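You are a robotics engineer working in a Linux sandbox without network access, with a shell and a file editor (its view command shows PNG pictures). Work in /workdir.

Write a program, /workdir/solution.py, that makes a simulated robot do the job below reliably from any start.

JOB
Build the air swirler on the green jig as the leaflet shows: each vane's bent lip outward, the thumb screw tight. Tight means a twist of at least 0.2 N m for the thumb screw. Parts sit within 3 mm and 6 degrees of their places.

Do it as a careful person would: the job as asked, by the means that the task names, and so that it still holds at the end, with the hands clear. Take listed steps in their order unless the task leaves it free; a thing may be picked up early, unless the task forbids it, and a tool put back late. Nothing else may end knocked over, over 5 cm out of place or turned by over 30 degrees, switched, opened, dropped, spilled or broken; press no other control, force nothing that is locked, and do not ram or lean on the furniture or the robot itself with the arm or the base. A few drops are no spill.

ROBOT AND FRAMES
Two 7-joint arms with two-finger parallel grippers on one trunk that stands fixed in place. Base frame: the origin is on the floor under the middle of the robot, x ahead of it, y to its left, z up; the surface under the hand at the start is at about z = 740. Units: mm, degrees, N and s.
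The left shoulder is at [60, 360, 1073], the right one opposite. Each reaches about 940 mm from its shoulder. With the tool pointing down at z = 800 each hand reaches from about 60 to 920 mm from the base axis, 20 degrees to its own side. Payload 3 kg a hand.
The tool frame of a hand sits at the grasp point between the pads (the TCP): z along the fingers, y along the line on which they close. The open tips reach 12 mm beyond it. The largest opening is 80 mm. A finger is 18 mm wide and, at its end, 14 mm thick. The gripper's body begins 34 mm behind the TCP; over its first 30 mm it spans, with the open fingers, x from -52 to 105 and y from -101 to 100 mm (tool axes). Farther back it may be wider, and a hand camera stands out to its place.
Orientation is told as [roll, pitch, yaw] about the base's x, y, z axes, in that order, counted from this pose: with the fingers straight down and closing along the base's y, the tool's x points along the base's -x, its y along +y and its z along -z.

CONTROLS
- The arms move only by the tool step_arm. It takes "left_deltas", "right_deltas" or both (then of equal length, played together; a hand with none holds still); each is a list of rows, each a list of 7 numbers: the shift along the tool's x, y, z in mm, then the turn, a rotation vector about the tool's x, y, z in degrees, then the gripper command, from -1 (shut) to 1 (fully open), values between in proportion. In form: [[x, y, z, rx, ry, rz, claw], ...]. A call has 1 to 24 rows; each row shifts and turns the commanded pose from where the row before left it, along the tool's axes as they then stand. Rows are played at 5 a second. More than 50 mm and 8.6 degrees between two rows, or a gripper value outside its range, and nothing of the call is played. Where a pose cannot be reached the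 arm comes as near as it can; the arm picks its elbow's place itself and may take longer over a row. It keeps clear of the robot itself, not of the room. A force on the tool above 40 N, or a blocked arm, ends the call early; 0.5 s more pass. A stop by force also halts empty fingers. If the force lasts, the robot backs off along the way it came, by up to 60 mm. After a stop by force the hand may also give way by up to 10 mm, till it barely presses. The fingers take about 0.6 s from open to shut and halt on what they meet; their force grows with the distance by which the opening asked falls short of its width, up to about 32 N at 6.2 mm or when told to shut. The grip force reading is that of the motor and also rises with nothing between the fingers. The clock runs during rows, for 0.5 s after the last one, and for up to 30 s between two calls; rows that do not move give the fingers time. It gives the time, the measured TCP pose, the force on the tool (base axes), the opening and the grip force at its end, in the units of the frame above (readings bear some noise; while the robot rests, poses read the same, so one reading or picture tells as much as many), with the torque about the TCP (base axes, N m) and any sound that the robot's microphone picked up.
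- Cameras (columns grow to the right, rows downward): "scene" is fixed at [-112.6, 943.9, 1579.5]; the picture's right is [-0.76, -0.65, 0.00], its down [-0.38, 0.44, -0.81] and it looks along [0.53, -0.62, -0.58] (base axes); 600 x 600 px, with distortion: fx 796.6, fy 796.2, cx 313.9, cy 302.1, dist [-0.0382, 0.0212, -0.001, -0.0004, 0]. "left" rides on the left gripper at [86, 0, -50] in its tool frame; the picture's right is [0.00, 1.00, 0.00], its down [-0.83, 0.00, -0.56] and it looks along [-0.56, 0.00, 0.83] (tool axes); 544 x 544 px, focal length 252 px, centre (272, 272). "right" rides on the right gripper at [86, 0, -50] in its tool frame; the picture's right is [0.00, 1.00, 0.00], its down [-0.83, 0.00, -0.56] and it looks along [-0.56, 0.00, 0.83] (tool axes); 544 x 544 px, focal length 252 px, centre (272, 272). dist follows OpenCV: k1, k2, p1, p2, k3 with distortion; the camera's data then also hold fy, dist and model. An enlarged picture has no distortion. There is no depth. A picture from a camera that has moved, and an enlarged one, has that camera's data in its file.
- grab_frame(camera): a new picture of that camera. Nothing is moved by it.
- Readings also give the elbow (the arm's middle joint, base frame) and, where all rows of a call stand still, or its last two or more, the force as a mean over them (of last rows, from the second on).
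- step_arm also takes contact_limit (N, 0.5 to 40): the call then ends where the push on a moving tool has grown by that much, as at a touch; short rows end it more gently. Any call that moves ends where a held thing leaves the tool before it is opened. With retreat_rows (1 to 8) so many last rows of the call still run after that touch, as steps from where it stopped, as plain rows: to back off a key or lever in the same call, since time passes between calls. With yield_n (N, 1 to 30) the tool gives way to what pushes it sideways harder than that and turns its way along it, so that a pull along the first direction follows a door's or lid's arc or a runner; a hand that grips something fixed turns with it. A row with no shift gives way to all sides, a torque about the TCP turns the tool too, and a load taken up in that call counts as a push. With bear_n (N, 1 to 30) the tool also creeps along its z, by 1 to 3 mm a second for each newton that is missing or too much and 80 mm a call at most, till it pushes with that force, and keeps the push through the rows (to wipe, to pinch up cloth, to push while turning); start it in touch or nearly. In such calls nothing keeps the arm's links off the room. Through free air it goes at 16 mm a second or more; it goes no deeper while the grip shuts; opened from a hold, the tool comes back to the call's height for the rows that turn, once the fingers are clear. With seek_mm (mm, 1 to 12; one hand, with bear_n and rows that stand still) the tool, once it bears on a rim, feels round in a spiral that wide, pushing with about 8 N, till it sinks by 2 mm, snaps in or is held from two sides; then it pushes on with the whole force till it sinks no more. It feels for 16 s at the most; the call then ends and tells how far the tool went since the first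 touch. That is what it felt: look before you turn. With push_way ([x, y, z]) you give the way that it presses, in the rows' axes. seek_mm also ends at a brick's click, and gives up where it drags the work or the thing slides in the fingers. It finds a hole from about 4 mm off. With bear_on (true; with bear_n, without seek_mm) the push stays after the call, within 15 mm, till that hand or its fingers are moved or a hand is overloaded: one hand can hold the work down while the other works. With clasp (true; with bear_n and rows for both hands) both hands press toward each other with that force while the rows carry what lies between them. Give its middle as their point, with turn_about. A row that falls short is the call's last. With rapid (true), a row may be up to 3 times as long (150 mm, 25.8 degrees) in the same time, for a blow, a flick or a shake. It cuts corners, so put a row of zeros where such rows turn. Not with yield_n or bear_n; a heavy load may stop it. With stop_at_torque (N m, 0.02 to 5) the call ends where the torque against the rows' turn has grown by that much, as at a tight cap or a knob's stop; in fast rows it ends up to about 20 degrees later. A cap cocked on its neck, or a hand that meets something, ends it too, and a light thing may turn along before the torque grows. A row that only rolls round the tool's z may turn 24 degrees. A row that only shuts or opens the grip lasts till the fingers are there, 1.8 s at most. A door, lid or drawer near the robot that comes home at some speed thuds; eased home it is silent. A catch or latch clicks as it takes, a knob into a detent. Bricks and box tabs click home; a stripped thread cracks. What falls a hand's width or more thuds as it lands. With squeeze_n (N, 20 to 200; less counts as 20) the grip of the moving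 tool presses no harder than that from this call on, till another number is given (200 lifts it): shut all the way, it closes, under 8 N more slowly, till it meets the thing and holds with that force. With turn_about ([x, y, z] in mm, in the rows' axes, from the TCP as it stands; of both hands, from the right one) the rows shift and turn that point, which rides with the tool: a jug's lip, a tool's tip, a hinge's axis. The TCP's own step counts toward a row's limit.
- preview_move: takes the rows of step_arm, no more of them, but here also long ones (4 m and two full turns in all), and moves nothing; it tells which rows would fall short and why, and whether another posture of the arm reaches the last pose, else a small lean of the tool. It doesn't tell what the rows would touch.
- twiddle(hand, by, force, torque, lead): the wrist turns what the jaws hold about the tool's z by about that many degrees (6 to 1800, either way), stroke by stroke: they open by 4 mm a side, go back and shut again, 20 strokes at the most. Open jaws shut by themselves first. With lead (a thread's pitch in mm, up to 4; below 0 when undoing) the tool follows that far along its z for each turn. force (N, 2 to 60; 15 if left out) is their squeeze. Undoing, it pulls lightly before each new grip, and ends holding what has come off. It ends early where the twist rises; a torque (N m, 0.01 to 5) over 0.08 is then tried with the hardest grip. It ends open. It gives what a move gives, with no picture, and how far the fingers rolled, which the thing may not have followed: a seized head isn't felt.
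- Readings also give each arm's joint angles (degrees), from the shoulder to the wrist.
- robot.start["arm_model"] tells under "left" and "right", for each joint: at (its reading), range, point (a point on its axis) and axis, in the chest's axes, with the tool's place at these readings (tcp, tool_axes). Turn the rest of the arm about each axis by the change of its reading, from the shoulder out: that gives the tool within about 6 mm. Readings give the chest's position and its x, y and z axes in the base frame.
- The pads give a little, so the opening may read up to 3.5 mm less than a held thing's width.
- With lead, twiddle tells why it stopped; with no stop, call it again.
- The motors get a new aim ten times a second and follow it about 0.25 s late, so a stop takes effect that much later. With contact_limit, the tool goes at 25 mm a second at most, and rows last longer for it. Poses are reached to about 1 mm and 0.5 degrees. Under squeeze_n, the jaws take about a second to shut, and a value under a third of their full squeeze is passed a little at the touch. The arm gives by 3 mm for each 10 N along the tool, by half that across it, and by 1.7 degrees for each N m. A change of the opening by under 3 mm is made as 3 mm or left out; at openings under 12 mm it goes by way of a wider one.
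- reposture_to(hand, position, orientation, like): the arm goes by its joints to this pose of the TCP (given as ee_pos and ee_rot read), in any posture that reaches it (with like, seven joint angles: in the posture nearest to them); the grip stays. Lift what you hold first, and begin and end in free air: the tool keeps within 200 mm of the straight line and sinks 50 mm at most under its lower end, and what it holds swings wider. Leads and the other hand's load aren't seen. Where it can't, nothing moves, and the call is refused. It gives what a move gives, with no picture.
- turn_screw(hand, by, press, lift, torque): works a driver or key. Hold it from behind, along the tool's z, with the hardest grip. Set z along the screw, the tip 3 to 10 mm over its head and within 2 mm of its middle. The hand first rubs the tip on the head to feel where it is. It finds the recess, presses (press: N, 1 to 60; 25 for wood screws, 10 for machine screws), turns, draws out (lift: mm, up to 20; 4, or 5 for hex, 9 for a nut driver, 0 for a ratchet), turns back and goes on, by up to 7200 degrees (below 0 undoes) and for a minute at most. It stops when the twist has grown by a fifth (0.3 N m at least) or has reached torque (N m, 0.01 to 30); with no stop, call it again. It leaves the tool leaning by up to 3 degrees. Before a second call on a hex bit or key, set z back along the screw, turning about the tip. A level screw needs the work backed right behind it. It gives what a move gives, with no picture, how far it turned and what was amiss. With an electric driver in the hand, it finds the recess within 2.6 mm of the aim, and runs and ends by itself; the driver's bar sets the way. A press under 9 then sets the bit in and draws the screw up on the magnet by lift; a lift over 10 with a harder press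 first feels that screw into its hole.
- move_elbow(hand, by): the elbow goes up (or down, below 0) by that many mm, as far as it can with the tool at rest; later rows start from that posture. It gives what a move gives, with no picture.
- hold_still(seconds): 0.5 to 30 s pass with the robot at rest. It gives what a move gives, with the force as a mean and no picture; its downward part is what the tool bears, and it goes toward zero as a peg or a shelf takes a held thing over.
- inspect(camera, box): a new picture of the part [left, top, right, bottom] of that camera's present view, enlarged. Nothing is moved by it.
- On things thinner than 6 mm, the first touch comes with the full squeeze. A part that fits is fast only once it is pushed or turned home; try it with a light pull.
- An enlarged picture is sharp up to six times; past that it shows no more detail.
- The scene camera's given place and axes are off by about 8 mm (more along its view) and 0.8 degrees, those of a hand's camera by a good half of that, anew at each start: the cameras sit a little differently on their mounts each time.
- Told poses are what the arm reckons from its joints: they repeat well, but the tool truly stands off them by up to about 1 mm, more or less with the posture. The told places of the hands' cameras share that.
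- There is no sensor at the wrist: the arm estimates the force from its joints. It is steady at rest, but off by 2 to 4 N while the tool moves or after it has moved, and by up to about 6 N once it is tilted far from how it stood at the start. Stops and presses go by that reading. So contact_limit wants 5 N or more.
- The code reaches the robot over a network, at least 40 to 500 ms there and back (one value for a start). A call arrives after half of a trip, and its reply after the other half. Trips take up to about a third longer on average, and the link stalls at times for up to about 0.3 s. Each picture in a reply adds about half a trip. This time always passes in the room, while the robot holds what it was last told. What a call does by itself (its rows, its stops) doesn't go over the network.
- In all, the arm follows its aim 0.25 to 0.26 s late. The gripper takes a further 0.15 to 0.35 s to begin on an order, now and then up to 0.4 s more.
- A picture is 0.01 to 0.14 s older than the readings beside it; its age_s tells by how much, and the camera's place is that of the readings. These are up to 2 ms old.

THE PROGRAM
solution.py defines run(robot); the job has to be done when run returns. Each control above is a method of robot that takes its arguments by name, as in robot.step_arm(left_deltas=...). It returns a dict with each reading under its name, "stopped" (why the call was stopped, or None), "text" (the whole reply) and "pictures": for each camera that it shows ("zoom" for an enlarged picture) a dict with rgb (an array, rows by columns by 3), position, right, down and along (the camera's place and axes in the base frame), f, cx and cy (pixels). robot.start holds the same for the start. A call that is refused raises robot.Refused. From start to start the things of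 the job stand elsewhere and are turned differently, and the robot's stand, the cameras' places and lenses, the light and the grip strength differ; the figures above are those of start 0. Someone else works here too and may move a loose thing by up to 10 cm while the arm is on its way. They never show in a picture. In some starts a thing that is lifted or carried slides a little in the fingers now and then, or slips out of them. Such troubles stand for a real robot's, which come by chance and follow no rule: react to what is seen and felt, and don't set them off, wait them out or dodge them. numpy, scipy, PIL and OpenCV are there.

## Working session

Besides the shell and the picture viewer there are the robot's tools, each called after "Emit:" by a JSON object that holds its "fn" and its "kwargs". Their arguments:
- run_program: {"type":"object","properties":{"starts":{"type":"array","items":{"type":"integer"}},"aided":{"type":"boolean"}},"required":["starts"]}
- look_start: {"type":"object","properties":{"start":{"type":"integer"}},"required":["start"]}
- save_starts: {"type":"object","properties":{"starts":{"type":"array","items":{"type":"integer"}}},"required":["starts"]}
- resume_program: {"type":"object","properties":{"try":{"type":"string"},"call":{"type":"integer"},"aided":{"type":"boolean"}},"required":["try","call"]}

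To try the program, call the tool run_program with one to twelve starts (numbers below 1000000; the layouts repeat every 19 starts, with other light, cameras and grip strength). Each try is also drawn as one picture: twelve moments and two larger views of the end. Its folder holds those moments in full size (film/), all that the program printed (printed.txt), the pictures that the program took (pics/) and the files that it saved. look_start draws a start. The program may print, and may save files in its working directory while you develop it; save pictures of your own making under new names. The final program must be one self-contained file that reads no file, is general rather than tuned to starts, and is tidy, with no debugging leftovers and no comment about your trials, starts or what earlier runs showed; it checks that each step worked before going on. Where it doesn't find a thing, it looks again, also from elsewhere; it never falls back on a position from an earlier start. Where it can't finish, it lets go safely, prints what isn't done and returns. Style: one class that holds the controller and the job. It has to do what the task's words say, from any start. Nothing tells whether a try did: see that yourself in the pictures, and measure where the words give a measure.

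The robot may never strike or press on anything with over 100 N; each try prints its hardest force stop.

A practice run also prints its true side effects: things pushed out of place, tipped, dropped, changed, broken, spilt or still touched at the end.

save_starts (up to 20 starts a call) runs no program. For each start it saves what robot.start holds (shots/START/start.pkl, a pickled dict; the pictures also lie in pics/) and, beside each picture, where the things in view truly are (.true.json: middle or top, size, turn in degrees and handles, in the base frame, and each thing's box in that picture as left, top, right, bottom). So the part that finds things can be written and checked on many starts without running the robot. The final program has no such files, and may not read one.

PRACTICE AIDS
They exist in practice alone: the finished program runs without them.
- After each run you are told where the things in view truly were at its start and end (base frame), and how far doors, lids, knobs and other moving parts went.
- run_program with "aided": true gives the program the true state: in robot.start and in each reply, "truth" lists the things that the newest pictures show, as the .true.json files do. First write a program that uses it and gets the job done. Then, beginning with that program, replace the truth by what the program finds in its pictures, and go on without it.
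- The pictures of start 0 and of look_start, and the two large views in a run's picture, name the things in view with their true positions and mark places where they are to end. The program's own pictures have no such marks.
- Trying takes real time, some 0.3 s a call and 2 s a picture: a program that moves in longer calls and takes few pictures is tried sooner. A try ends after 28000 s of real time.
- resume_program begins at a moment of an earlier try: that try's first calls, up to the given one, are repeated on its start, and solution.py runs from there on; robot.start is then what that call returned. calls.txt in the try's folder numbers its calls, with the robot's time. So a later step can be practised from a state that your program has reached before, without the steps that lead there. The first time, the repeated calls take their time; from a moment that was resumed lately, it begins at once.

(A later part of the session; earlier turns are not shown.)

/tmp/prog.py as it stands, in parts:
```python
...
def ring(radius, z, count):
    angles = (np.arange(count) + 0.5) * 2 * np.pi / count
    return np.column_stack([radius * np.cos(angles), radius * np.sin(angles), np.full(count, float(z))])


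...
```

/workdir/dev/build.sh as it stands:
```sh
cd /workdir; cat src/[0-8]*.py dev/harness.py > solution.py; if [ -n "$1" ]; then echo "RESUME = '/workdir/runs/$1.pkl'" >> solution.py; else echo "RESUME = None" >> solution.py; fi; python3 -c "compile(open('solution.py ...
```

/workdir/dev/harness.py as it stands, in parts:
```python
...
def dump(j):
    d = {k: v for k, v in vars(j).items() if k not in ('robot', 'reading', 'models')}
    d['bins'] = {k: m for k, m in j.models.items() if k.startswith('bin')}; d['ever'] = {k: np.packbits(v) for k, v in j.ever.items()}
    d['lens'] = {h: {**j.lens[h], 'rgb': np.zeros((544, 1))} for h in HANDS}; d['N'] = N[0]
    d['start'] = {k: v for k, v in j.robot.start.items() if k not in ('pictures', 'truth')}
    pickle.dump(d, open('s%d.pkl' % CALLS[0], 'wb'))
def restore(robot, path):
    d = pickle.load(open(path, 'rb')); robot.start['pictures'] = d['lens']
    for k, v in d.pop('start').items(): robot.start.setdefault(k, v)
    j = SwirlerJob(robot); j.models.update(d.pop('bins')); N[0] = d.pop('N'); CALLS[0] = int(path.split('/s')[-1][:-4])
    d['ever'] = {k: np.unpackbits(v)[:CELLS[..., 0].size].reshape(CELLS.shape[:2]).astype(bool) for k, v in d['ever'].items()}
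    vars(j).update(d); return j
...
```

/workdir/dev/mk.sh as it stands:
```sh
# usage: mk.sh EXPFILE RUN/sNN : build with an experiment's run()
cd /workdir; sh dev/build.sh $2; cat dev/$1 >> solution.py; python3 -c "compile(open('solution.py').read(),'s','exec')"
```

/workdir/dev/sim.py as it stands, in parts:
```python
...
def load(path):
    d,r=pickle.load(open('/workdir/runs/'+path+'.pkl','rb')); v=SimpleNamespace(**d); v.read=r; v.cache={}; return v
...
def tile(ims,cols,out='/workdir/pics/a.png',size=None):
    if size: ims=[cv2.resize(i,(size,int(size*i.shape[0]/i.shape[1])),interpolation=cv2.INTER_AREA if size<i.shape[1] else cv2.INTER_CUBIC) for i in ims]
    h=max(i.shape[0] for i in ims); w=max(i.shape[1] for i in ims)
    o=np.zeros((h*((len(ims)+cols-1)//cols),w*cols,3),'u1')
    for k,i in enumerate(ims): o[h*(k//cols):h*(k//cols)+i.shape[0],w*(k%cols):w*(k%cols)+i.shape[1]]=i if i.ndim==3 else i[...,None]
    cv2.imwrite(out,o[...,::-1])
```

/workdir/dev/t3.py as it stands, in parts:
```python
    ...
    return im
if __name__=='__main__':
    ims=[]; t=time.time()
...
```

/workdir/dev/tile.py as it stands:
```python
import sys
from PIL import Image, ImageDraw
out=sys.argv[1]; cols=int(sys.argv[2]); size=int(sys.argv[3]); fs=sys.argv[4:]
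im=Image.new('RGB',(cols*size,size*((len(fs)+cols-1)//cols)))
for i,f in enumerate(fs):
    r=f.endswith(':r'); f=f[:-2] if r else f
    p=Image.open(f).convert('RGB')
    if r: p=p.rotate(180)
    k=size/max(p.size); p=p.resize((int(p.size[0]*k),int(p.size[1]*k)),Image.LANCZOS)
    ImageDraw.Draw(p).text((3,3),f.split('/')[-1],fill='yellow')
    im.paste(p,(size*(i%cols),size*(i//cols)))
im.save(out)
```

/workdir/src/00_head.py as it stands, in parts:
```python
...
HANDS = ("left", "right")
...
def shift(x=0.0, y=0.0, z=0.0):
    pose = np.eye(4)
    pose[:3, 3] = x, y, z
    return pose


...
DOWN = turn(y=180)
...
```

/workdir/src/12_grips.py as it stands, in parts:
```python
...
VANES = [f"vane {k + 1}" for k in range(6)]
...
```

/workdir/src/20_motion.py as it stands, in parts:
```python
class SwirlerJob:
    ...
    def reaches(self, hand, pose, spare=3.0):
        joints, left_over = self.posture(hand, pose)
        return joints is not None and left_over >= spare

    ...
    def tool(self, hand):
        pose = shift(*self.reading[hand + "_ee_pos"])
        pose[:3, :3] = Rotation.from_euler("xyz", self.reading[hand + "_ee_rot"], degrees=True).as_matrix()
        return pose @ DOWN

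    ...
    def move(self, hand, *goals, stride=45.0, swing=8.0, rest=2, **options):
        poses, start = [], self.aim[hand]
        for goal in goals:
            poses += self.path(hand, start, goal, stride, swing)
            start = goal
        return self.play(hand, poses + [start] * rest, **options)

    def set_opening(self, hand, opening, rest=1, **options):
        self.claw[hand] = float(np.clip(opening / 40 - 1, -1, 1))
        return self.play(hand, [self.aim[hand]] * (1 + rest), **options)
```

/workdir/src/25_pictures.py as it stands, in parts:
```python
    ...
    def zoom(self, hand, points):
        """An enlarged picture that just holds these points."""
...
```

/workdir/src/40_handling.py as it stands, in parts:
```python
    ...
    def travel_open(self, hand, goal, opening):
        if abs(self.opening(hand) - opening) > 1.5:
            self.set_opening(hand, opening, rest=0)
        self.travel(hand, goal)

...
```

```bash
cd /workdir/runs; for s in 40; do echo == $s; grep -E "^ +[0-9]+ c" 016_start$s/log.txt | sed -n '/next_vane_move/,$p' | cut -c1-210 | head -70; done
```

```text
== 40
   86 c63 > next_vane_move
   86 c63 < next_vane_move (vane 3 left grip<-1 -0 33 h-0 l0> back plate <31 -28 10 h10 l0>) cpu 0.1
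   86 c63 > take left vane 3 grip<-1 -0 33 h-0 l0>
   92 c66   fit v29 comb q1.00 d 1.1 -0.5 0.1 -0.2 0.0 0.0 <617 -163 740 h-90 l0>
   92 c66   fit v29 vane 3 q0.77 d -0.0 -0.5 0.1 -0.6 -0.2 -0.1 <617 -146 751 h0 l1>
   95 c67   offset [0.98 0.33 1.16]
   96 c68   offset [-0.03  0.21  0.36]
   99 c69   eased [ 615.8 -144.8  784.4] F [-2.2  -0.38  0.35] open 14.8
  102 c71 < take True cpu 0.2
  102 c71 > seat left vane 3 back plate <31 -28 10 h10 l0> 7.4
  104 c73   fit v30 vane 3 q0.62 d 2.6 0.0 1.0 -0.3 -0.9 -0.5 <743 64 785 h40 l1>
  104 c73   fit v30 vane 3 q0.71 d 6.0 0.1 1.2 -0.2 7.2 -0.7 <746 66 786 h39 l7>
  104 c73   fit v30 back plate q1.00 d -0.1 0.6 1.1 0.0 0.3 -0.1 <699 70 753 h30 l0>
  106 c75   fit v31 vane 3 q0.69 d -0.5 -0.2 -0.6 -0.2 -0.2 0.3 <740 62 784 h40 l0>
  106 c75   fit v31 vane 3 q0.63 d -4.8 -0.3 -2.9 -0.3 19.4 0.4 <737 59 782 h40 l20>
  106 c75   fit v31 back plate q1.00 d 0.0 0.1 0.9 0.0 0.2 -0.0 <699 70 753 h30 l0>
  106 c75 > lower left <732 55 794 h40 l7> 7.4 [ 6.8  0.1 32.7]
  108 c76   offset [-0.14  0.33  0.71]
  109 c77   offset [0.46 0.13 2.61]
  110 c78   offset [ 1.   -0.13  4.83]
  112 c79   offset [ 0.98 -0.17  4.86]
  113 c80   offset [ 0.86 -0.25  4.86]
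  114 c81   offset [-0.22 -0.07  4.76]
  116 c82   call step_arm stopped in row 7 (left hand): the force on the tool changed by as much as was asked; the c | 
  116 c82   eased [731.   54.9 808.9] F [-0.3 -1.7 -0.2] open 2.3
  116 c82   offset [-0.71  0.13 14.45]
  116 c82   offset [-0.71  0.13 14.45]
  116 c82 < lower False cpu 0.0
  116 c82   offset [-0.84  0.31 14.45]
  118 c85   fit v32 vane 3 q0.61 d 0.0 -0.0 0.1 -0.1 0.1 -0.1 <738 62 783 h40 l0>
  118 c85   fit v32 vane 3 q0.68 d -8.0 0.1 2.6 0.1 16.8 -0.2 <732 57 785 h40 l17>
  118 c85   fit v32 back plate q0.99 d -0.3 0.1 0.9 -0.1 0.2 0.2 <699 70 753 h30 l0>
  118 c85 > lower left <731 54 790 h41 l24> 7.4 [-0.8 -0.1 29.1]
  120 c86   offset [-0.83 -0.35  0.29]
  121 c87   offset [-0.89 -0.42  2.71]
  122 c88   offset [-0.12 -0.93  4.73]
  124 c89   offset [-0.03 -0.8   4.71]
  125 c90   offset [ 0.07 -0.7   4.81]
  126 c91   offset [ 0.21 -0.24  4.81]
  128 c92   call step_arm stopped in row 7 (left hand): the force on the tool changed by as much as was asked; the c | 
  128 c92   eased [731.   53.4 804.2] F [-3.2 -0.9  1.4] open 2.3
  128 c92   offset [-0.18 -0.88 14.49]
  128 c92   offset [-0.18 -0.88 14.49]
  128 c92 < lower False cpu 0.0
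  128 c92   offset [-0.36 -0.99 14.4 ]
  130 c95   fit v33 vane 3 q0.60 d 1.9 0.1 0.7 0.0 -2.2 -0.0 <742 63 783 h40 l2>
  130 c95   fit v33 vane 3 q0.62 d 7.9 0.4 -1.6 0.6 -18.1 -0.8 <746 68 781 h39 l18>
  130 c95   fit v33 back plate q1.00 d 0.4 -0.0 0.6 -0.1 0.2 -0.1 <700 70 753 h30 l0>
  130 c95 > lower left <731 54 789 h41 l21> 7.4 [ 1.2 -0.1 29.3]
  132 c96   offset [1.5  0.31 1.3 ]
  133 c97   offset [1.35 0.04 3.72]
  134 c98   offset [ 0.71 -0.13  5.98]
  135 c99   offset [ 0.27 -0.46  5.86]
  136 c100   offset [-0.09 -0.9   5.76]
  138 c101   offset [-0.49 -1.1   5.66]
  140 c102   call step_arm stopped in row 6 (left hand): the force on the tool changed by as much as was asked; the c | 
  140 c102   eased [730.2  52.3 804.3] F [-3.1  0.3  2.4] open 2.3
  140 c102   offset [-0.58 -1.54 15.08]
  140 c102   offset [-0.58 -1.54 15.08]
  140 c102 < lower False cpu 0.0
  140 c102   offset [-0.87 -1.61 14.96]
  142 c105   fit v34 vane 3 q0.66 d 2.4 -0.2 0.1 -0.3 -3.2 -0.1 <743 64 783 h40 l3>
  142 c105   fit v34 vane 3 q0.60 d 7.1 -0.2 0.5 -0.3 -20.8 -0.6 <746 67 783 h40 l21>
  142 c105   fit v34 back plate q1.00 d 0.1 -0.3 0.9 -0.0 0.2 0.0 <700 70 753 h30 l0>
  142 c105 > lower left <731 53 790 h41 l18> 7.4 [ 3.5  0.1 30.1]
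  143 c106   offset [ 1.04 -0.32  0.92]
  144 c107   offset [ 0.86 -0.4   3.34]
  146 c108   offset [ 0.43 -0.6   5.16]
  147 c109   offset [ 0.43 -0.7   5.16]
  148 c110   offset [-0.4  -0.18  5.26]
```

```bash
cd /workdir/runs; for s in 42 44 47 52; do echo == $s; grep -E "^ +[0-9]+ c" 016_start$s/log.txt | tail -9 | cut -c1-230; tail -4 016_start$s/calls.txt | cut -c1-200; done
```

```text
== 42
   83 c48   fit v26 back plate q1.00 d -1.7 0.3 0.6 -0.1 -0.2 -0.0 <594 153 741 h-28 l0>
   86 c49   offset [-0.17 -0.22 -0.08]
   88 c50   offset [ 0.19  0.25 -0.21]
   91 c51   eased [593.5 153.6 779.4] F [ 1.56 -0.8   0.22] open 45.6
   94 c53 < take True cpu 0.2
   94 c53 > seat left back plate jig <0 0 12 h-30 l0> 9.5
   96 c54   call step_arm stopped in row 5 (left hand): the held thing left the tool; the commanded pose is now the  | 
   96 c54 ! seat RuntimeError('the back plate slipped out of the fingers')
   96 c54 Traceback (most recent call last):
51 90.7 s step_arm
52 92.6 s step_arm
53 94.1 s step_arm
54 96.1 s step_arm
== 44
  170 c114   fit v37 vane 3 q0.73 d -0.2 -0.2 0.0 0.2 -0.0 -0.4 <648 -180 751 h-27 l0>
  172 c115   offset [0.4  0.17 0.64]
  174 c116   offset [-0.31  0.06 -0.54]
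  176 c117   eased [ 647.3 -179.2  786.2] F [ 0.36 -0.68  1.93] open 14.7
  179 c119 < take True cpu 0.2
  179 c119 > seat left vane 3 back plate <-31 28 10 h-170 l0> 7.4
  186 c121   call step_arm stopped in row 6 (left hand): the held thing left the tool; the commanded pose is now the  | 
  186 c121 ! seat RuntimeError('the vane 3 slipped out of the fingers')
  186 c121 Traceback (most recent call last):
118 177.5 s step_arm
119 178.8 s step_arm
120 184.4 s step_arm
121 186.1 s step_arm
== 47
  167 c117   fit v44 vane 5 q0.80 d 0.0 -0.1 -0.1 -0.1 0.1 0.1 <740 -247 751 h3 l0>
  170 c118   offset [0.36 0.77 1.  ]
  171 c119   offset [-0.55  0.19  0.59]
  174 c120   eased [ 740.4 -246.9  789.8] F [-0.44  0.99  1.54] open 14.6
  176 c122 < take True cpu 0.2
  176 c122 > seat right vane 5 back plate <39 13 10 h70 l0> 7.4
  178 c123   call step_arm stopped in row 3 (right hand): the held thing left the tool; the commanded pose is now the | 
  178 c123 ! seat RuntimeError('the vane 5 slipped out of the fingers')
  178 c123 Traceback (most recent call last):
120 173.6 s step_arm
121 175.0 s step_arm
122 176.2 s step_arm
123 177.7 s step_arm
== 52
  203 c123   fit v38 vane 6 q0.74 d -0.0 0.1 -0.0 -0.0 -0.0 -0.3 <483 -271 751 h0 l0>
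  206 c124   offset [0.03 0.6  1.43]
  208 c125   offset [-0.07 -0.21  0.63]
  210 c126   eased [ 481.3 -270.9  785. ] F [ 0.94 -0.42 -1.04] open 14.6
  213 c128 < take True cpu 0.2
  213 c128 > seat right vane 6 back plate <9 40 10 h130 l0> 7.4
  217 c129   call step_arm stopped in row 16 (right hand): the held thing left the tool; the commanded pose is now th | 
  217 c129 ! seat RuntimeError('the vane 6 slipped out of the fingers')
  217 c129 Traceback (most recent call last):
126 210.0 s step_arm
127 211.5 s step_arm
128 212.8 s step_arm
129 216.9 s step_arm
```

```bash
cd /workdir; python3 dev/tile.py pics/a.png 3 500 runs/016_start40/v029.jpg runs/016_start40/v030.jpg runs/016_start40/v031.jpg runs/016_start40/v032.jpg runs/016_start40/v033.jpg runs/016_start40/v034.jpg; grep -E "^ +[0-9]+ c" runs/016_start56/log.txt | grep -E "seated|seat |lower|take|call" | cut -c1-170 | sed -n 5,70p
```

```text
   88 c62 < lower True cpu 0.0
   94 c65 < seat None cpu 0.2
   94 c65 > seated left back plate
   94 c66 < seated True cpu 0.1
   94 c66 > take left vane 6 grip<-1 -0 33 h-0 l0>
  110 c74 < take True cpu 0.2
  110 c74 > seat left vane 6 back plate <-31 28 10 h-170 l0> 7.4
  118 c77 > lower left <692 158 795 h161 l1> 7.4 [ 2.5  0.1 30.8]
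  125 c81 < lower True cpu 0.0
  130 c84 < seat None cpu 0.4
  130 c84 > seated left vane 6
  130 c85 < seated False cpu 0.1
  130 c85 > take left vane 5 grip<-1 -0 33 h-0 l0>
  150 c96 < take True cpu 0.2
  150 c96 > seat left vane 5 back plate <9 40 10 h130 l0> 7.4
  156 c98 > lower left <729 148 796 h101 l0> 7.4 [ 2.3  0.1 31.8]
  167 c105 < lower True cpu 0.0
  172 c108 < seat None cpu 0.4
  172 c108 > seated left vane 5
  172 c109 < seated True cpu 0.1
  172 c109 > take left vane 1 grip<-2 0 33 h180 l0>
  185 c116 < take True cpu 0.2
  185 c116 > seat left vane 1 back plate <39 13 10 h70 l0> 7.4
  188 c118 > lower left <740 111 797 h-140 l1> 7.4 [-0.9 -0.1 32.2]
  195 c122 < lower True cpu 0.0
  200 c125 < seat None cpu 0.3
  200 c125 > seated left vane 1
  200 c126 < seated True cpu 0.1
  200 c126 > take left vane 2 grip<-2 0 33 h180 l0>
  213 c133 < take True cpu 0.2
  213 c133 > seat left vane 2 back plate <-39 -13 10 h-110 l0> 7.4
  220 c137 > lower left <661 129 803 h41 l5> 7.4 [ 3.6 -0.1 39.2]
  230 c144   call step_arm stopped in row 8 (left hand): the force on the tool changed by as much as was asked; the c | 
  230 c144 < lower False cpu 0.0
  234 c149 > lower left <655 124 813 h42 l4> 7.4 [ 4.4 -0.2 49.9]
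  241 c153 < lower True cpu 0.0
  246 c156 < seat None cpu 1.0
  246 c156 > seated left vane 2
  246 c157 < seated False cpu 0.1
  246 c157 > take left vane 3 grip<-2 0 33 h180 l0>
  261 c164 < take True cpu 0.2
  261 c164 > seat left vane 3 back plate <31 -28 10 h10 l0> 7.4
  263 c166 > lower left <713 81 796 h160 l1> 7.4 [-0.4  0.  31.9]
  270 c170 < lower True cpu 0.0
  276 c173 < seat None cpu 0.3
  276 c173 > seated left vane 3
  276 c174 < seated True cpu 0.1
  276 c174 > take left vane 4 grip<-2 0 33 h180 l0>
  290 c182 < take True cpu 0.2
  290 c182 > seat left vane 4 back plate <-9 -40 10 h-50 l0> 7.4
  293 c184 > lower left <674 90 797 h100 l0> 7.4 [-0.8 -0.1 32.9]
  303 c191   call step_arm stopped in row 6 (left hand): the force on the tool changed by as much as was asked; the c | 
  303 c191 < lower False cpu 0.0
  305 c194 > lower left <674 91 797 h100 l0> 7.4 [-0.9 -0.1 32.6]
  313 c199   call step_arm stopped in row 7 (left hand): the force on the tool changed by as much as was asked; the c | 
  313 c199 < lower False cpu 0.0
  315 c202 > lower left <673 89 794 h100 l0> 7.4 [-0.3 -0.  30.3]
  325 c209   call step_arm stopped in row 7 (left hand): the force on the tool changed by as much as was asked; the c | 
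  325 c209 < lower False cpu 0.0
  327 c212 > lower left <674 90 794 h100 l0> 7.4 [-0.5 -0.  30.3]
  334 c216   call step_arm stopped in row 6 (left hand): the force on the tool changed by as much as was asked; the c | 
  334 c216 < lower False cpu 0.0
  336 c219 > lower left <674 90 794 h100 l0> 7.4 [-0.6 -0.1 30.2]
  346 c226   call step_arm stopped in row 6 (left hand): the force on the tool changed by as much as was asked; the c | 
  346 c226 < lower False cpu 0.0
  348 c229 > lower left <673 90 794 h101 l0> 7.4 [-0.7  0.  29.8]
```

View /workdir/pics/a.png

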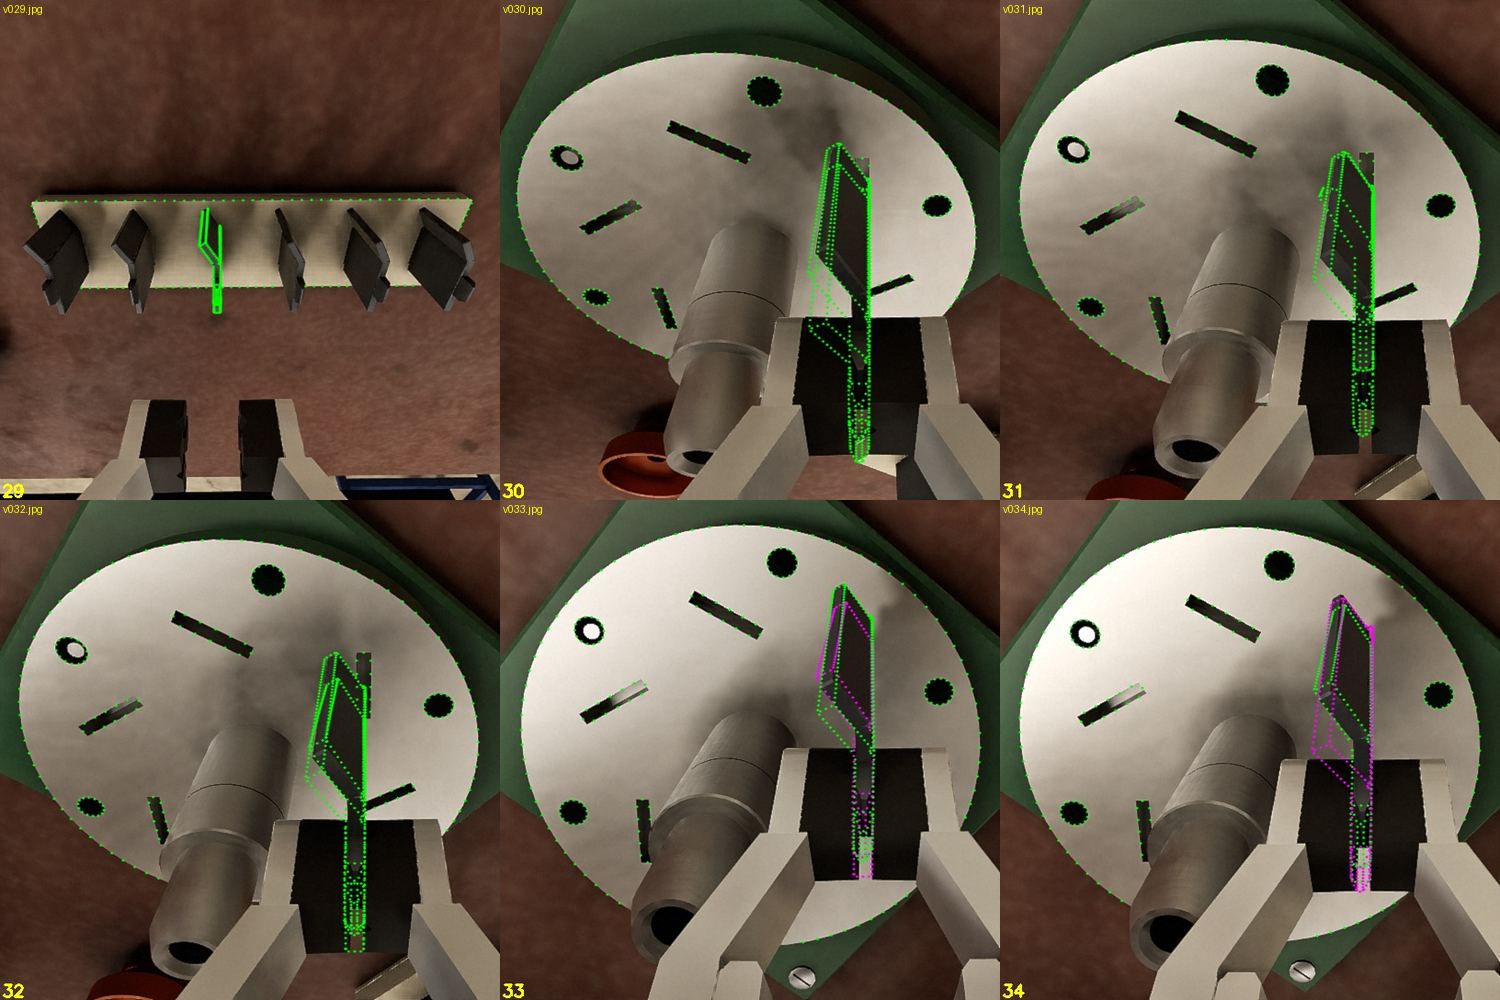

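```bash
cd /workdir; ls runs/016_start{42,44,47,52,56,40}/s*.pkl | tr '\n' ' '; grep -E "^(157|120) " runs/016_start56/calls.txt runs/016_start40/calls.txt
cat > dev/exp.py <<'EOF'
import glob
CASES = {96: ('016_start42', 54, 'back plate'), 186: ('016_start44', 121, 'vane 3'), 178: ('016_start47', 123, 'vane 5'), 217: ('016_start52', 129, 'vane 6'), 246: ('016_start56', 157, 'vane 2')}
def resume(robot):
    folder, call, name = CASES[round(robot.start['time_s'])]
    n = max(k for k in [int(p.split('/s')[-1][:-4]) for p in glob.glob('/workdir/runs/%s/s*.pkl' % folder)] if k <= call)
    j = JOB[0] = restore(robot, '/workdir/runs/%s/s%d.pkl' % (folder, n)); CALLS[0] = call; N[0] = 100
    j.aim = {h: j.tool(h) for h in HANDS}
    return j, name
def run(robot):
    j, name = resume(robot)
    hand = min(HANDS, key=lambda h: j.tool(h)[2, 3]); p = j.tool(hand)[:3, 3]; print(hand, p)
    del j.place[name]
    j.set_opening(hand, 80); j.move(hand, shift(z=60) @ j.aim[hand])
    dump(j)
    offs = [(-70, 0), (0, 140), (70, 0), (0, -140), (-70, 120), (-70, -120)]
    best = max(HANDS, key=lambda h: sum(j.reaches(h, shift(p[0] + x, p[1] + y, 940) @ DOWN) for x, y in offs))
    for x, y in offs:
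        pose = shift(p[0] + x, p[1] + y, 940) @ DOWN
        if j.reaches(best, pose):
            j.travel_open(best, pose, 80); j.zoom(best, ring(120, 0, 12) + [p[0], p[1], 750])
    print('ok', best)
EOF
sh dev/mk.sh exp.py
```

```text
runs/016_start40/s44.pkl runs/016_start40/s63.pkl runs/016_start42/s44.pkl runs/016_start44/s112.pkl runs/016_start44/s46.pkl runs/016_start44/s69.pkl runs/016_start44/s91.pkl runs/016_start47/s114.pkl runs/016_start47/s53.pkl runs/016_start47/s72.pkl runs/016_start47/s93.pkl runs/016_start52/s103.pkl runs/016_start52/s120.pkl runs/016_start52/s44.pkl runs/016_start52/s64.pkl runs/016_start52/s84.pkl runs/016_start56/s109.pkl runs/016_start56/s126.pkl runs/016_start56/s157.pkl runs/016_start56/s174.pkl runs/016_start56/s44.pkl runs/016_start56/s66.pkl runs/016_start56/s85.pkl runs/016_start56/calls.txt:120 191.4 s step_arm
runs/016_start56/calls.txt:157 246.3 s inspect
runs/016_start40/calls.txt:120 160.1 s step_arm
```

Emit:
{"fn": "resume_program", "kwargs": {"try": "016_start44", "call": 121}}

```text
start 44: the program ran to its end; ended at 205 s after 14 calls; force stops 0; side effects: none; picture: runs/017_start44/film.png
truly, at the start (base frame, mm): back plate middle [534.0, 48.0, 773.0], turned -143.0 degrees; swirl vane middle [685.0, -115.0, 769.0], turned -27.0 degrees; swirl vane middle [669.0, -147.0, 769.0], turned -27.0 degrees; swirl vane middle [653.0, -179.0, 769.0], turned -27.0 degrees; swirl vane middle [637.0, -211.0, 769.0], turned -27.0 degrees; swirl vane middle [621.0, -243.0, 769.0], turned -27.0 degrees; swirl vane middle [604.0, -275.0, 769.0], turned -27.0 degrees; shroud plate middle [671.0, 411.0, 747.0], turned -9.0 degrees; flame cone middle [872.0, -24.0, 750.0], turned -9.0 degrees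; thumb screw middle [860.0, -127.0, 754.0], turned -177.0 degrees; vane comb middle [640.0, -196.0, 745.0], turned -117.0 degrees
truly, at the end (base frame, mm): back plate middle [750.0, 70.0, 785.0], turned -150.0 degrees; swirl vane middle [791.0, 67.0, 781.0], turned 41.0 degrees; swirl vane middle [774.0, 103.0, 781.0], turned 100.0 degrees; swirl vane middle [725.0, 98.0, 765.0], turned -170.0 degrees; swirl vane middle [637.0, -211.0, 769.0], turned -27.0 degrees; swirl vane middle [621.0, -243.0, 769.0], turned -27.0 degrees; swirl vane middle [604.0, -275.0, 769.0], turned -27.0 degrees; shroud plate middle [671.0, 411.0, 747.0], turned -9.0 degrees; flame cone middle [872.0, -24.0, 750.0], turned -9.0 degrees; thumb screw middle [860.0, -127.0, 754.0], turned -177.0 degrees; vane comb middle [640.0, -196.0, 745.0], turned -117.0 degrees; screw block middle [820.0, -200.0, 754.0], turned -90.0 degrees; swirler leaflet middle [1043.0, -49.0, 873.0], turned -90.0 degrees
left [738.  109.3 839.5]
ok left
```

Emit:
{"fn": "resume_program", "kwargs": {"try": "016_start47", "call": 123}}

```text
start 47: the program ran to its end; ended at 196 s after 14 calls; force stops 0; side effects: none; picture: runs/018_start47/film.png
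truly, at the start (base frame, mm): back plate middle [565.0, 100.0, 773.0], turned -61.0 degrees; swirl vane middle [737.0, -101.0, 769.0], turned 3.0 degrees; swirl vane middle [738.0, -137.0, 769.0], turned 3.0 degrees; swirl vane middle [740.0, -173.0, 769.0], turned 3.0 degrees; swirl vane middle [742.0, -209.0, 769.0], turned 3.0 degrees; swirl vane middle [743.0, -245.0, 769.0], turned 3.0 degrees; swirl vane middle [745.0, -281.0, 769.0], turned 3.0 degrees; shroud plate middle [738.0, 308.0, 747.0], turned 99.0 degrees; flame cone middle [586.0, -310.0, 750.0], turned 74.0 degrees; thumb screw middle [660.0, -370.0, 754.0], turned -25.0 degrees
truly, at the end (base frame, mm): back plate middle [750.0, 20.0, 785.0], turned -90.0 degrees; swirl vane middle [774.0, 54.0, 781.0], turned 101.0 degrees; swirl vane middle [738.0, -137.0, 769.0], turned 3.0 degrees; swirl vane middle [740.0, -173.0, 769.0], turned 3.0 degrees; swirl vane middle [741.0, -204.0, 769.0], turned 3.0 degrees; swirl vane middle [777.0, -226.0, 747.0], turned 1.0 degrees; swirl vane middle [733.0, 58.0, 781.0], turned 160.0 degrees; shroud plate middle [738.0, 308.0, 747.0], turned 99.0 degrees; flame cone middle [586.0, -310.0, 750.0], turned 74.0 degrees; thumb screw middle [660.0, -370.0, 754.0], turned -25.0 degrees; vane comb middle [737.0, -194.0, 745.0], turned -87.0 degrees; screw block middle [820.0, -250.0, 754.0], turned -90.0 degrees; parts bin middle [1040.0, -450.0, 800.0], turned -94.0 degrees
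right [ 744.6 -221.6  863.2]
ok right
```

Emit:
{"fn": "resume_program", "kwargs": {"try": "016_start52", "call": 129}}

```text
start 52: the program ran to its end; ended at 244 s after 16 calls; force stops 0; side effects: none; picture: runs/019_start52/film.png
truly, at the start (base frame, mm): back plate middle [536.0, 267.0, 773.0], turned -158.0 degrees; swirl vane middle [484.0, -88.0, 769.0], turned 1.0 degrees; swirl vane middle [485.0, -124.0, 769.0], turned 1.0 degrees; swirl vane middle [485.0, -160.0, 769.0], turned 1.0 degrees; swirl vane middle [485.0, -196.0, 769.0], turned 1.0 degrees; swirl vane middle [486.0, -232.0, 769.0], turned 1.0 degrees; swirl vane middle [486.0, -268.0, 769.0], turned 1.0 degrees; shroud plate middle [649.0, 476.0, 747.0], turned 152.0 degrees; flame cone middle [744.0, -202.0, 750.0], turned 158.0 degrees; thumb screw middle [593.0, -354.0, 754.0], turned -3.0 degrees; vane comb middle [482.0, -181.0, 745.0], turned -89.0 degrees; swirler leaflet middle [909.0, 151.0, 873.0], turned -91.0 degrees; screw block middle [670.0, -200.0, 754.0], turned -90.0 degrees
truly, at the end (base frame, mm): back plate middle [600.0, 70.0, 785.0], turned -150.0 degrees; swirl vane middle [559.0, 74.0, 781.0], turned -140.0 degrees; swirl vane middle [618.0, 32.0, 781.0], turned -20.0 degrees; swirl vane middle [576.0, 37.0, 781.0], turned -80.0 degrees; swirl vane middle [485.0, -196.0, 769.0], turned 1.0 degrees; swirl vane middle [486.0, -232.0, 769.0], turned 1.0 degrees; swirl vane middle [513.0, -52.0, 742.0], turned 82.0 degrees; shroud plate middle [649.0, 476.0, 747.0], turned 152.0 degrees; flame cone middle [744.0, -202.0, 750.0], turned 158.0 degrees; thumb screw middle [593.0, -354.0, 754.0], turned -3.0 degrees; vane comb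 middle [482.0, -181.0, 745.0], turned -89.0 degrees; screw block middle [670.0, -200.0, 754.0], turned -90.0 degrees
right [553.6 -16.9 879. ]
ok left
```

Emit:
{"fn": "resume_program", "kwargs": {"try": "016_start56", "call": 157}}

```text
start 56: the program ran to its end; ended at 269 s after 14 calls; force stops 0; side effects: none; picture: runs/020_start56/film.png
truly, at the start (base frame, mm): back plate middle [502.0, 157.0, 773.0], turned 45.0 degrees; swirl vane middle [580.0, 1.0, 769.0], turned -30.0 degrees; swirl vane middle [562.0, -30.0, 769.0], turned -30.0 degrees; swirl vane middle [544.0, -61.0, 769.0], turned -30.0 degrees; swirl vane middle [526.0, -92.0, 769.0], turned -30.0 degrees; swirl vane middle [507.0, -124.0, 769.0], turned -30.0 degrees; swirl vane middle [489.0, -155.0, 769.0], turned -30.0 degrees; shroud plate middle [655.0, 420.0, 747.0], turned -147.0 degrees; flame cone middle [832.0, 79.0, 750.0], turned -71.0 degrees; thumb screw middle [794.0, -39.0, 754.0], turned -171.0 degrees; vane comb middle [530.0, -78.0, 745.0], turned -120.0 degrees; screw block middle [770.0, -150.0, 754.0], turned -90.0 degrees
truly, at the end (base frame, mm): back plate middle [701.0, 120.0, 785.0], turned 30.0 degrees; swirl vane middle [742.0, 116.0, 781.0], turned 40.0 degrees; swirl vane middle [671.0, 100.0, 765.0], turned -135.0 degrees; swirl vane middle [544.0, -61.0, 769.0], turned -30.0 degrees; swirl vane middle [526.0, -92.0, 769.0], turned -30.0 degrees; swirl vane middle [725.0, 153.0, 781.0], turned 101.0 degrees; swirl vane middle [684.0, 157.0, 781.0], turned 160.0 degrees; shroud plate middle [655.0, 420.0, 747.0], turned -147.0 degrees; flame cone middle [832.0, 79.0, 750.0], turned -71.0 degrees; thumb screw middle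 [794.0, -39.0, 754.0], turned -171.0 degrees; vane comb middle [530.0, -77.0, 745.0], turned -120.0 degrees; screw block middle [770.0, -150.0, 754.0], turned -90.0 degrees; swirler leaflet middle [1014.0, 48.0, 873.0], turned -93.0 degrees
left [650.9 119.9 887.8]
ok left
```

```bash
cd /workdir; python3 dev/tile.py pics/a.png 4 440 runs/017_start44/v10[1-4].jpg runs/018_start47/v10[1-4].jpg runs/019_start52/v10[1-4].jpg runs/020_start56/v10[1-4].jpg
```

```text
(no output)
```

View /workdir/pics/a.png

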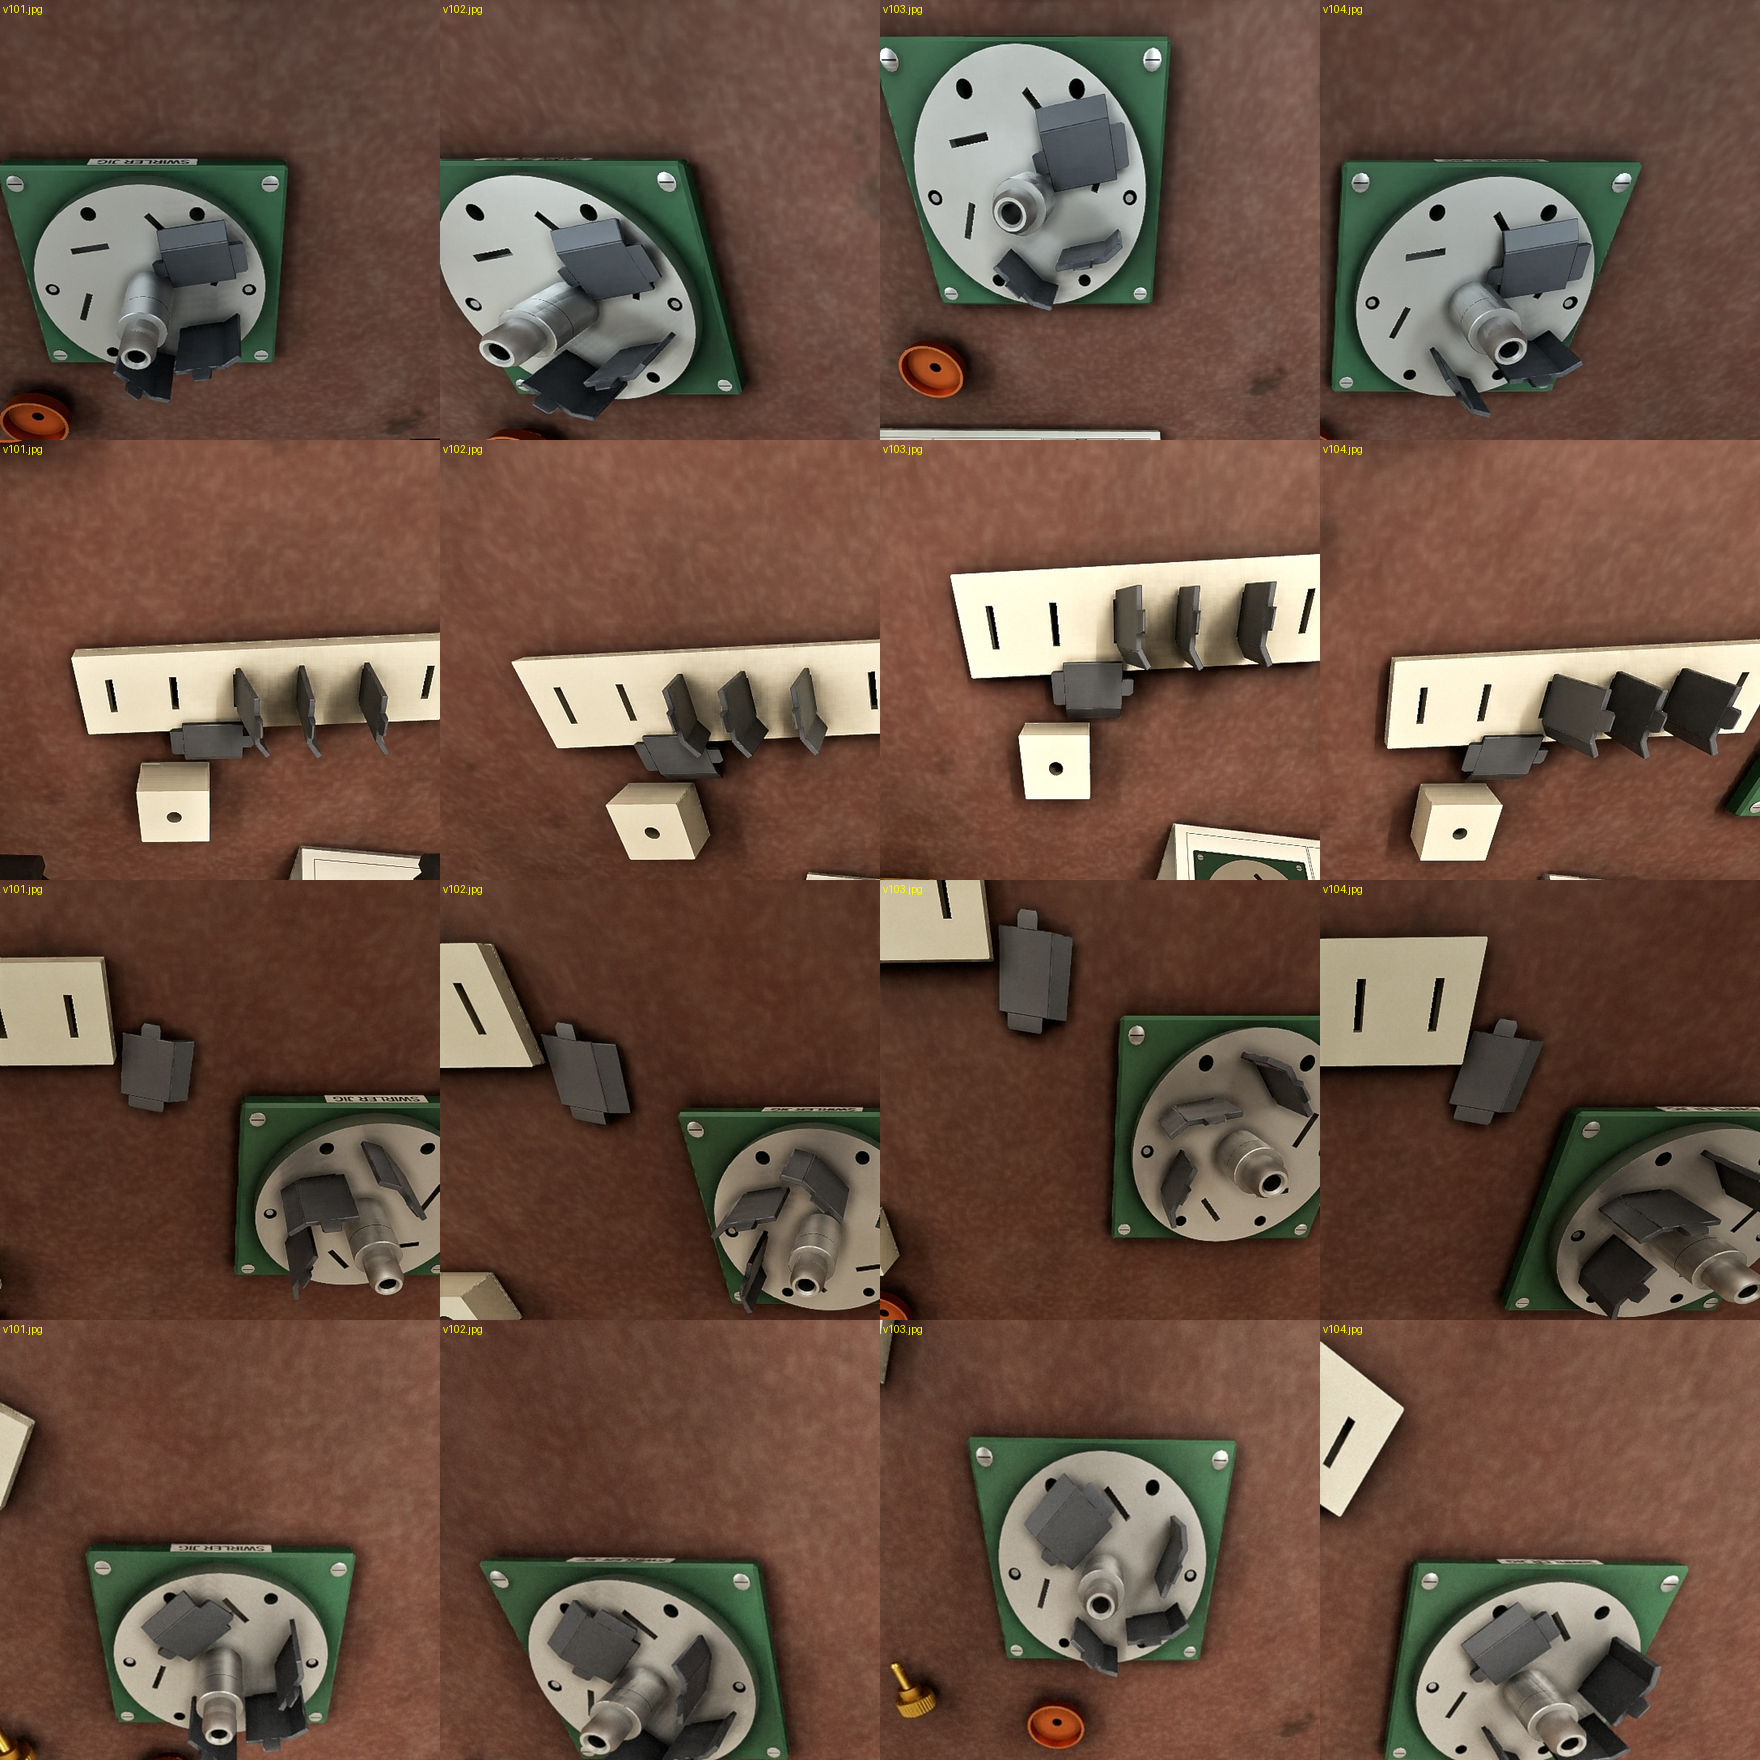

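```bash
cd /workdir; cat > dev/h1.py <<'EOF'
from sim import *
def held_views(run):
    out=[]
    for p in sorted(glob.glob('/workdir/runs/%s/v*.pkl'%run)):
        v=load(p[14:-4]); pl=v.read['place']
        for n,(b,r) in pl.items():
            if b in HANDS and n in VANES: out.append((p[14:-4],v,n))
    return out
if __name__=='__main__':
    ims=[]
    for run,idx in (('016_start56',[0,1,2,3,4,5,6,7]),('016_start40',[0,1,2,3])):
        H=held_views(run)
        for k in idx:
            p,v,n=H[k]; im=v.rgb.copy(); cv2.putText(im,p[-8:]+n,(2,20),0,.6,(255,255,0),2); ims.append(im)
    tile(ims,4,size=440)
EOF
cd dev; python3 h1.py; grep -E "fit v.* vane 2" ../runs/016_start56/log.txt | tail -9 | cut -c1-150
```

```text
  218 c135   fit v39 vane 2 q0.47 d 1.4 -0.1 -0.1 -1.0 -2.6 0.6 <661 129 784 h-140 l3>
  218 c135   fit v39 vane 2 q0.66 d -6.1 -0.1 -5.3 -0.4 5.4 -1.2 <666 133 779 h-142 l5>
  220 c137   fit v40 vane 2 q0.65 d 1.0 0.1 -0.9 0.3 -0.4 -0.2 <660 128 783 h-140 l0>
  220 c137   fit v40 vane 2 q0.51 d 5.4 -0.0 -8.2 -0.3 -17.9 0.3 <657 125 776 h-140 l18>
  232 c147   fit v41 vane 2 q0.52 d -1.4 0.0 2.8 0.8 -4.0 -1.0 <662 129 786 h-141 l4>
  232 c147   fit v41 vane 2 q0.60 d -1.2 -0.1 -9.6 0.1 -9.2 -0.9 <662 129 773 h-141 l9>
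  234 c149   fit v42 vane 2 q0.58 d 1.1 -0.0 -1.3 0.1 0.6 0.0 <659 127 782 h-140 l1>
  234 c149   fit v42 vane 2 q0.60 d -1.3 -0.2 -8.0 -0.1 -8.0 -0.5 <661 129 776 h-141 l8>
  246 c157   fit v43 vane 2 q0.34 d 0.1 -0.3 -0.7 -1.1 -0.3 -0.8 <660 129 763 h-141 l1>
```

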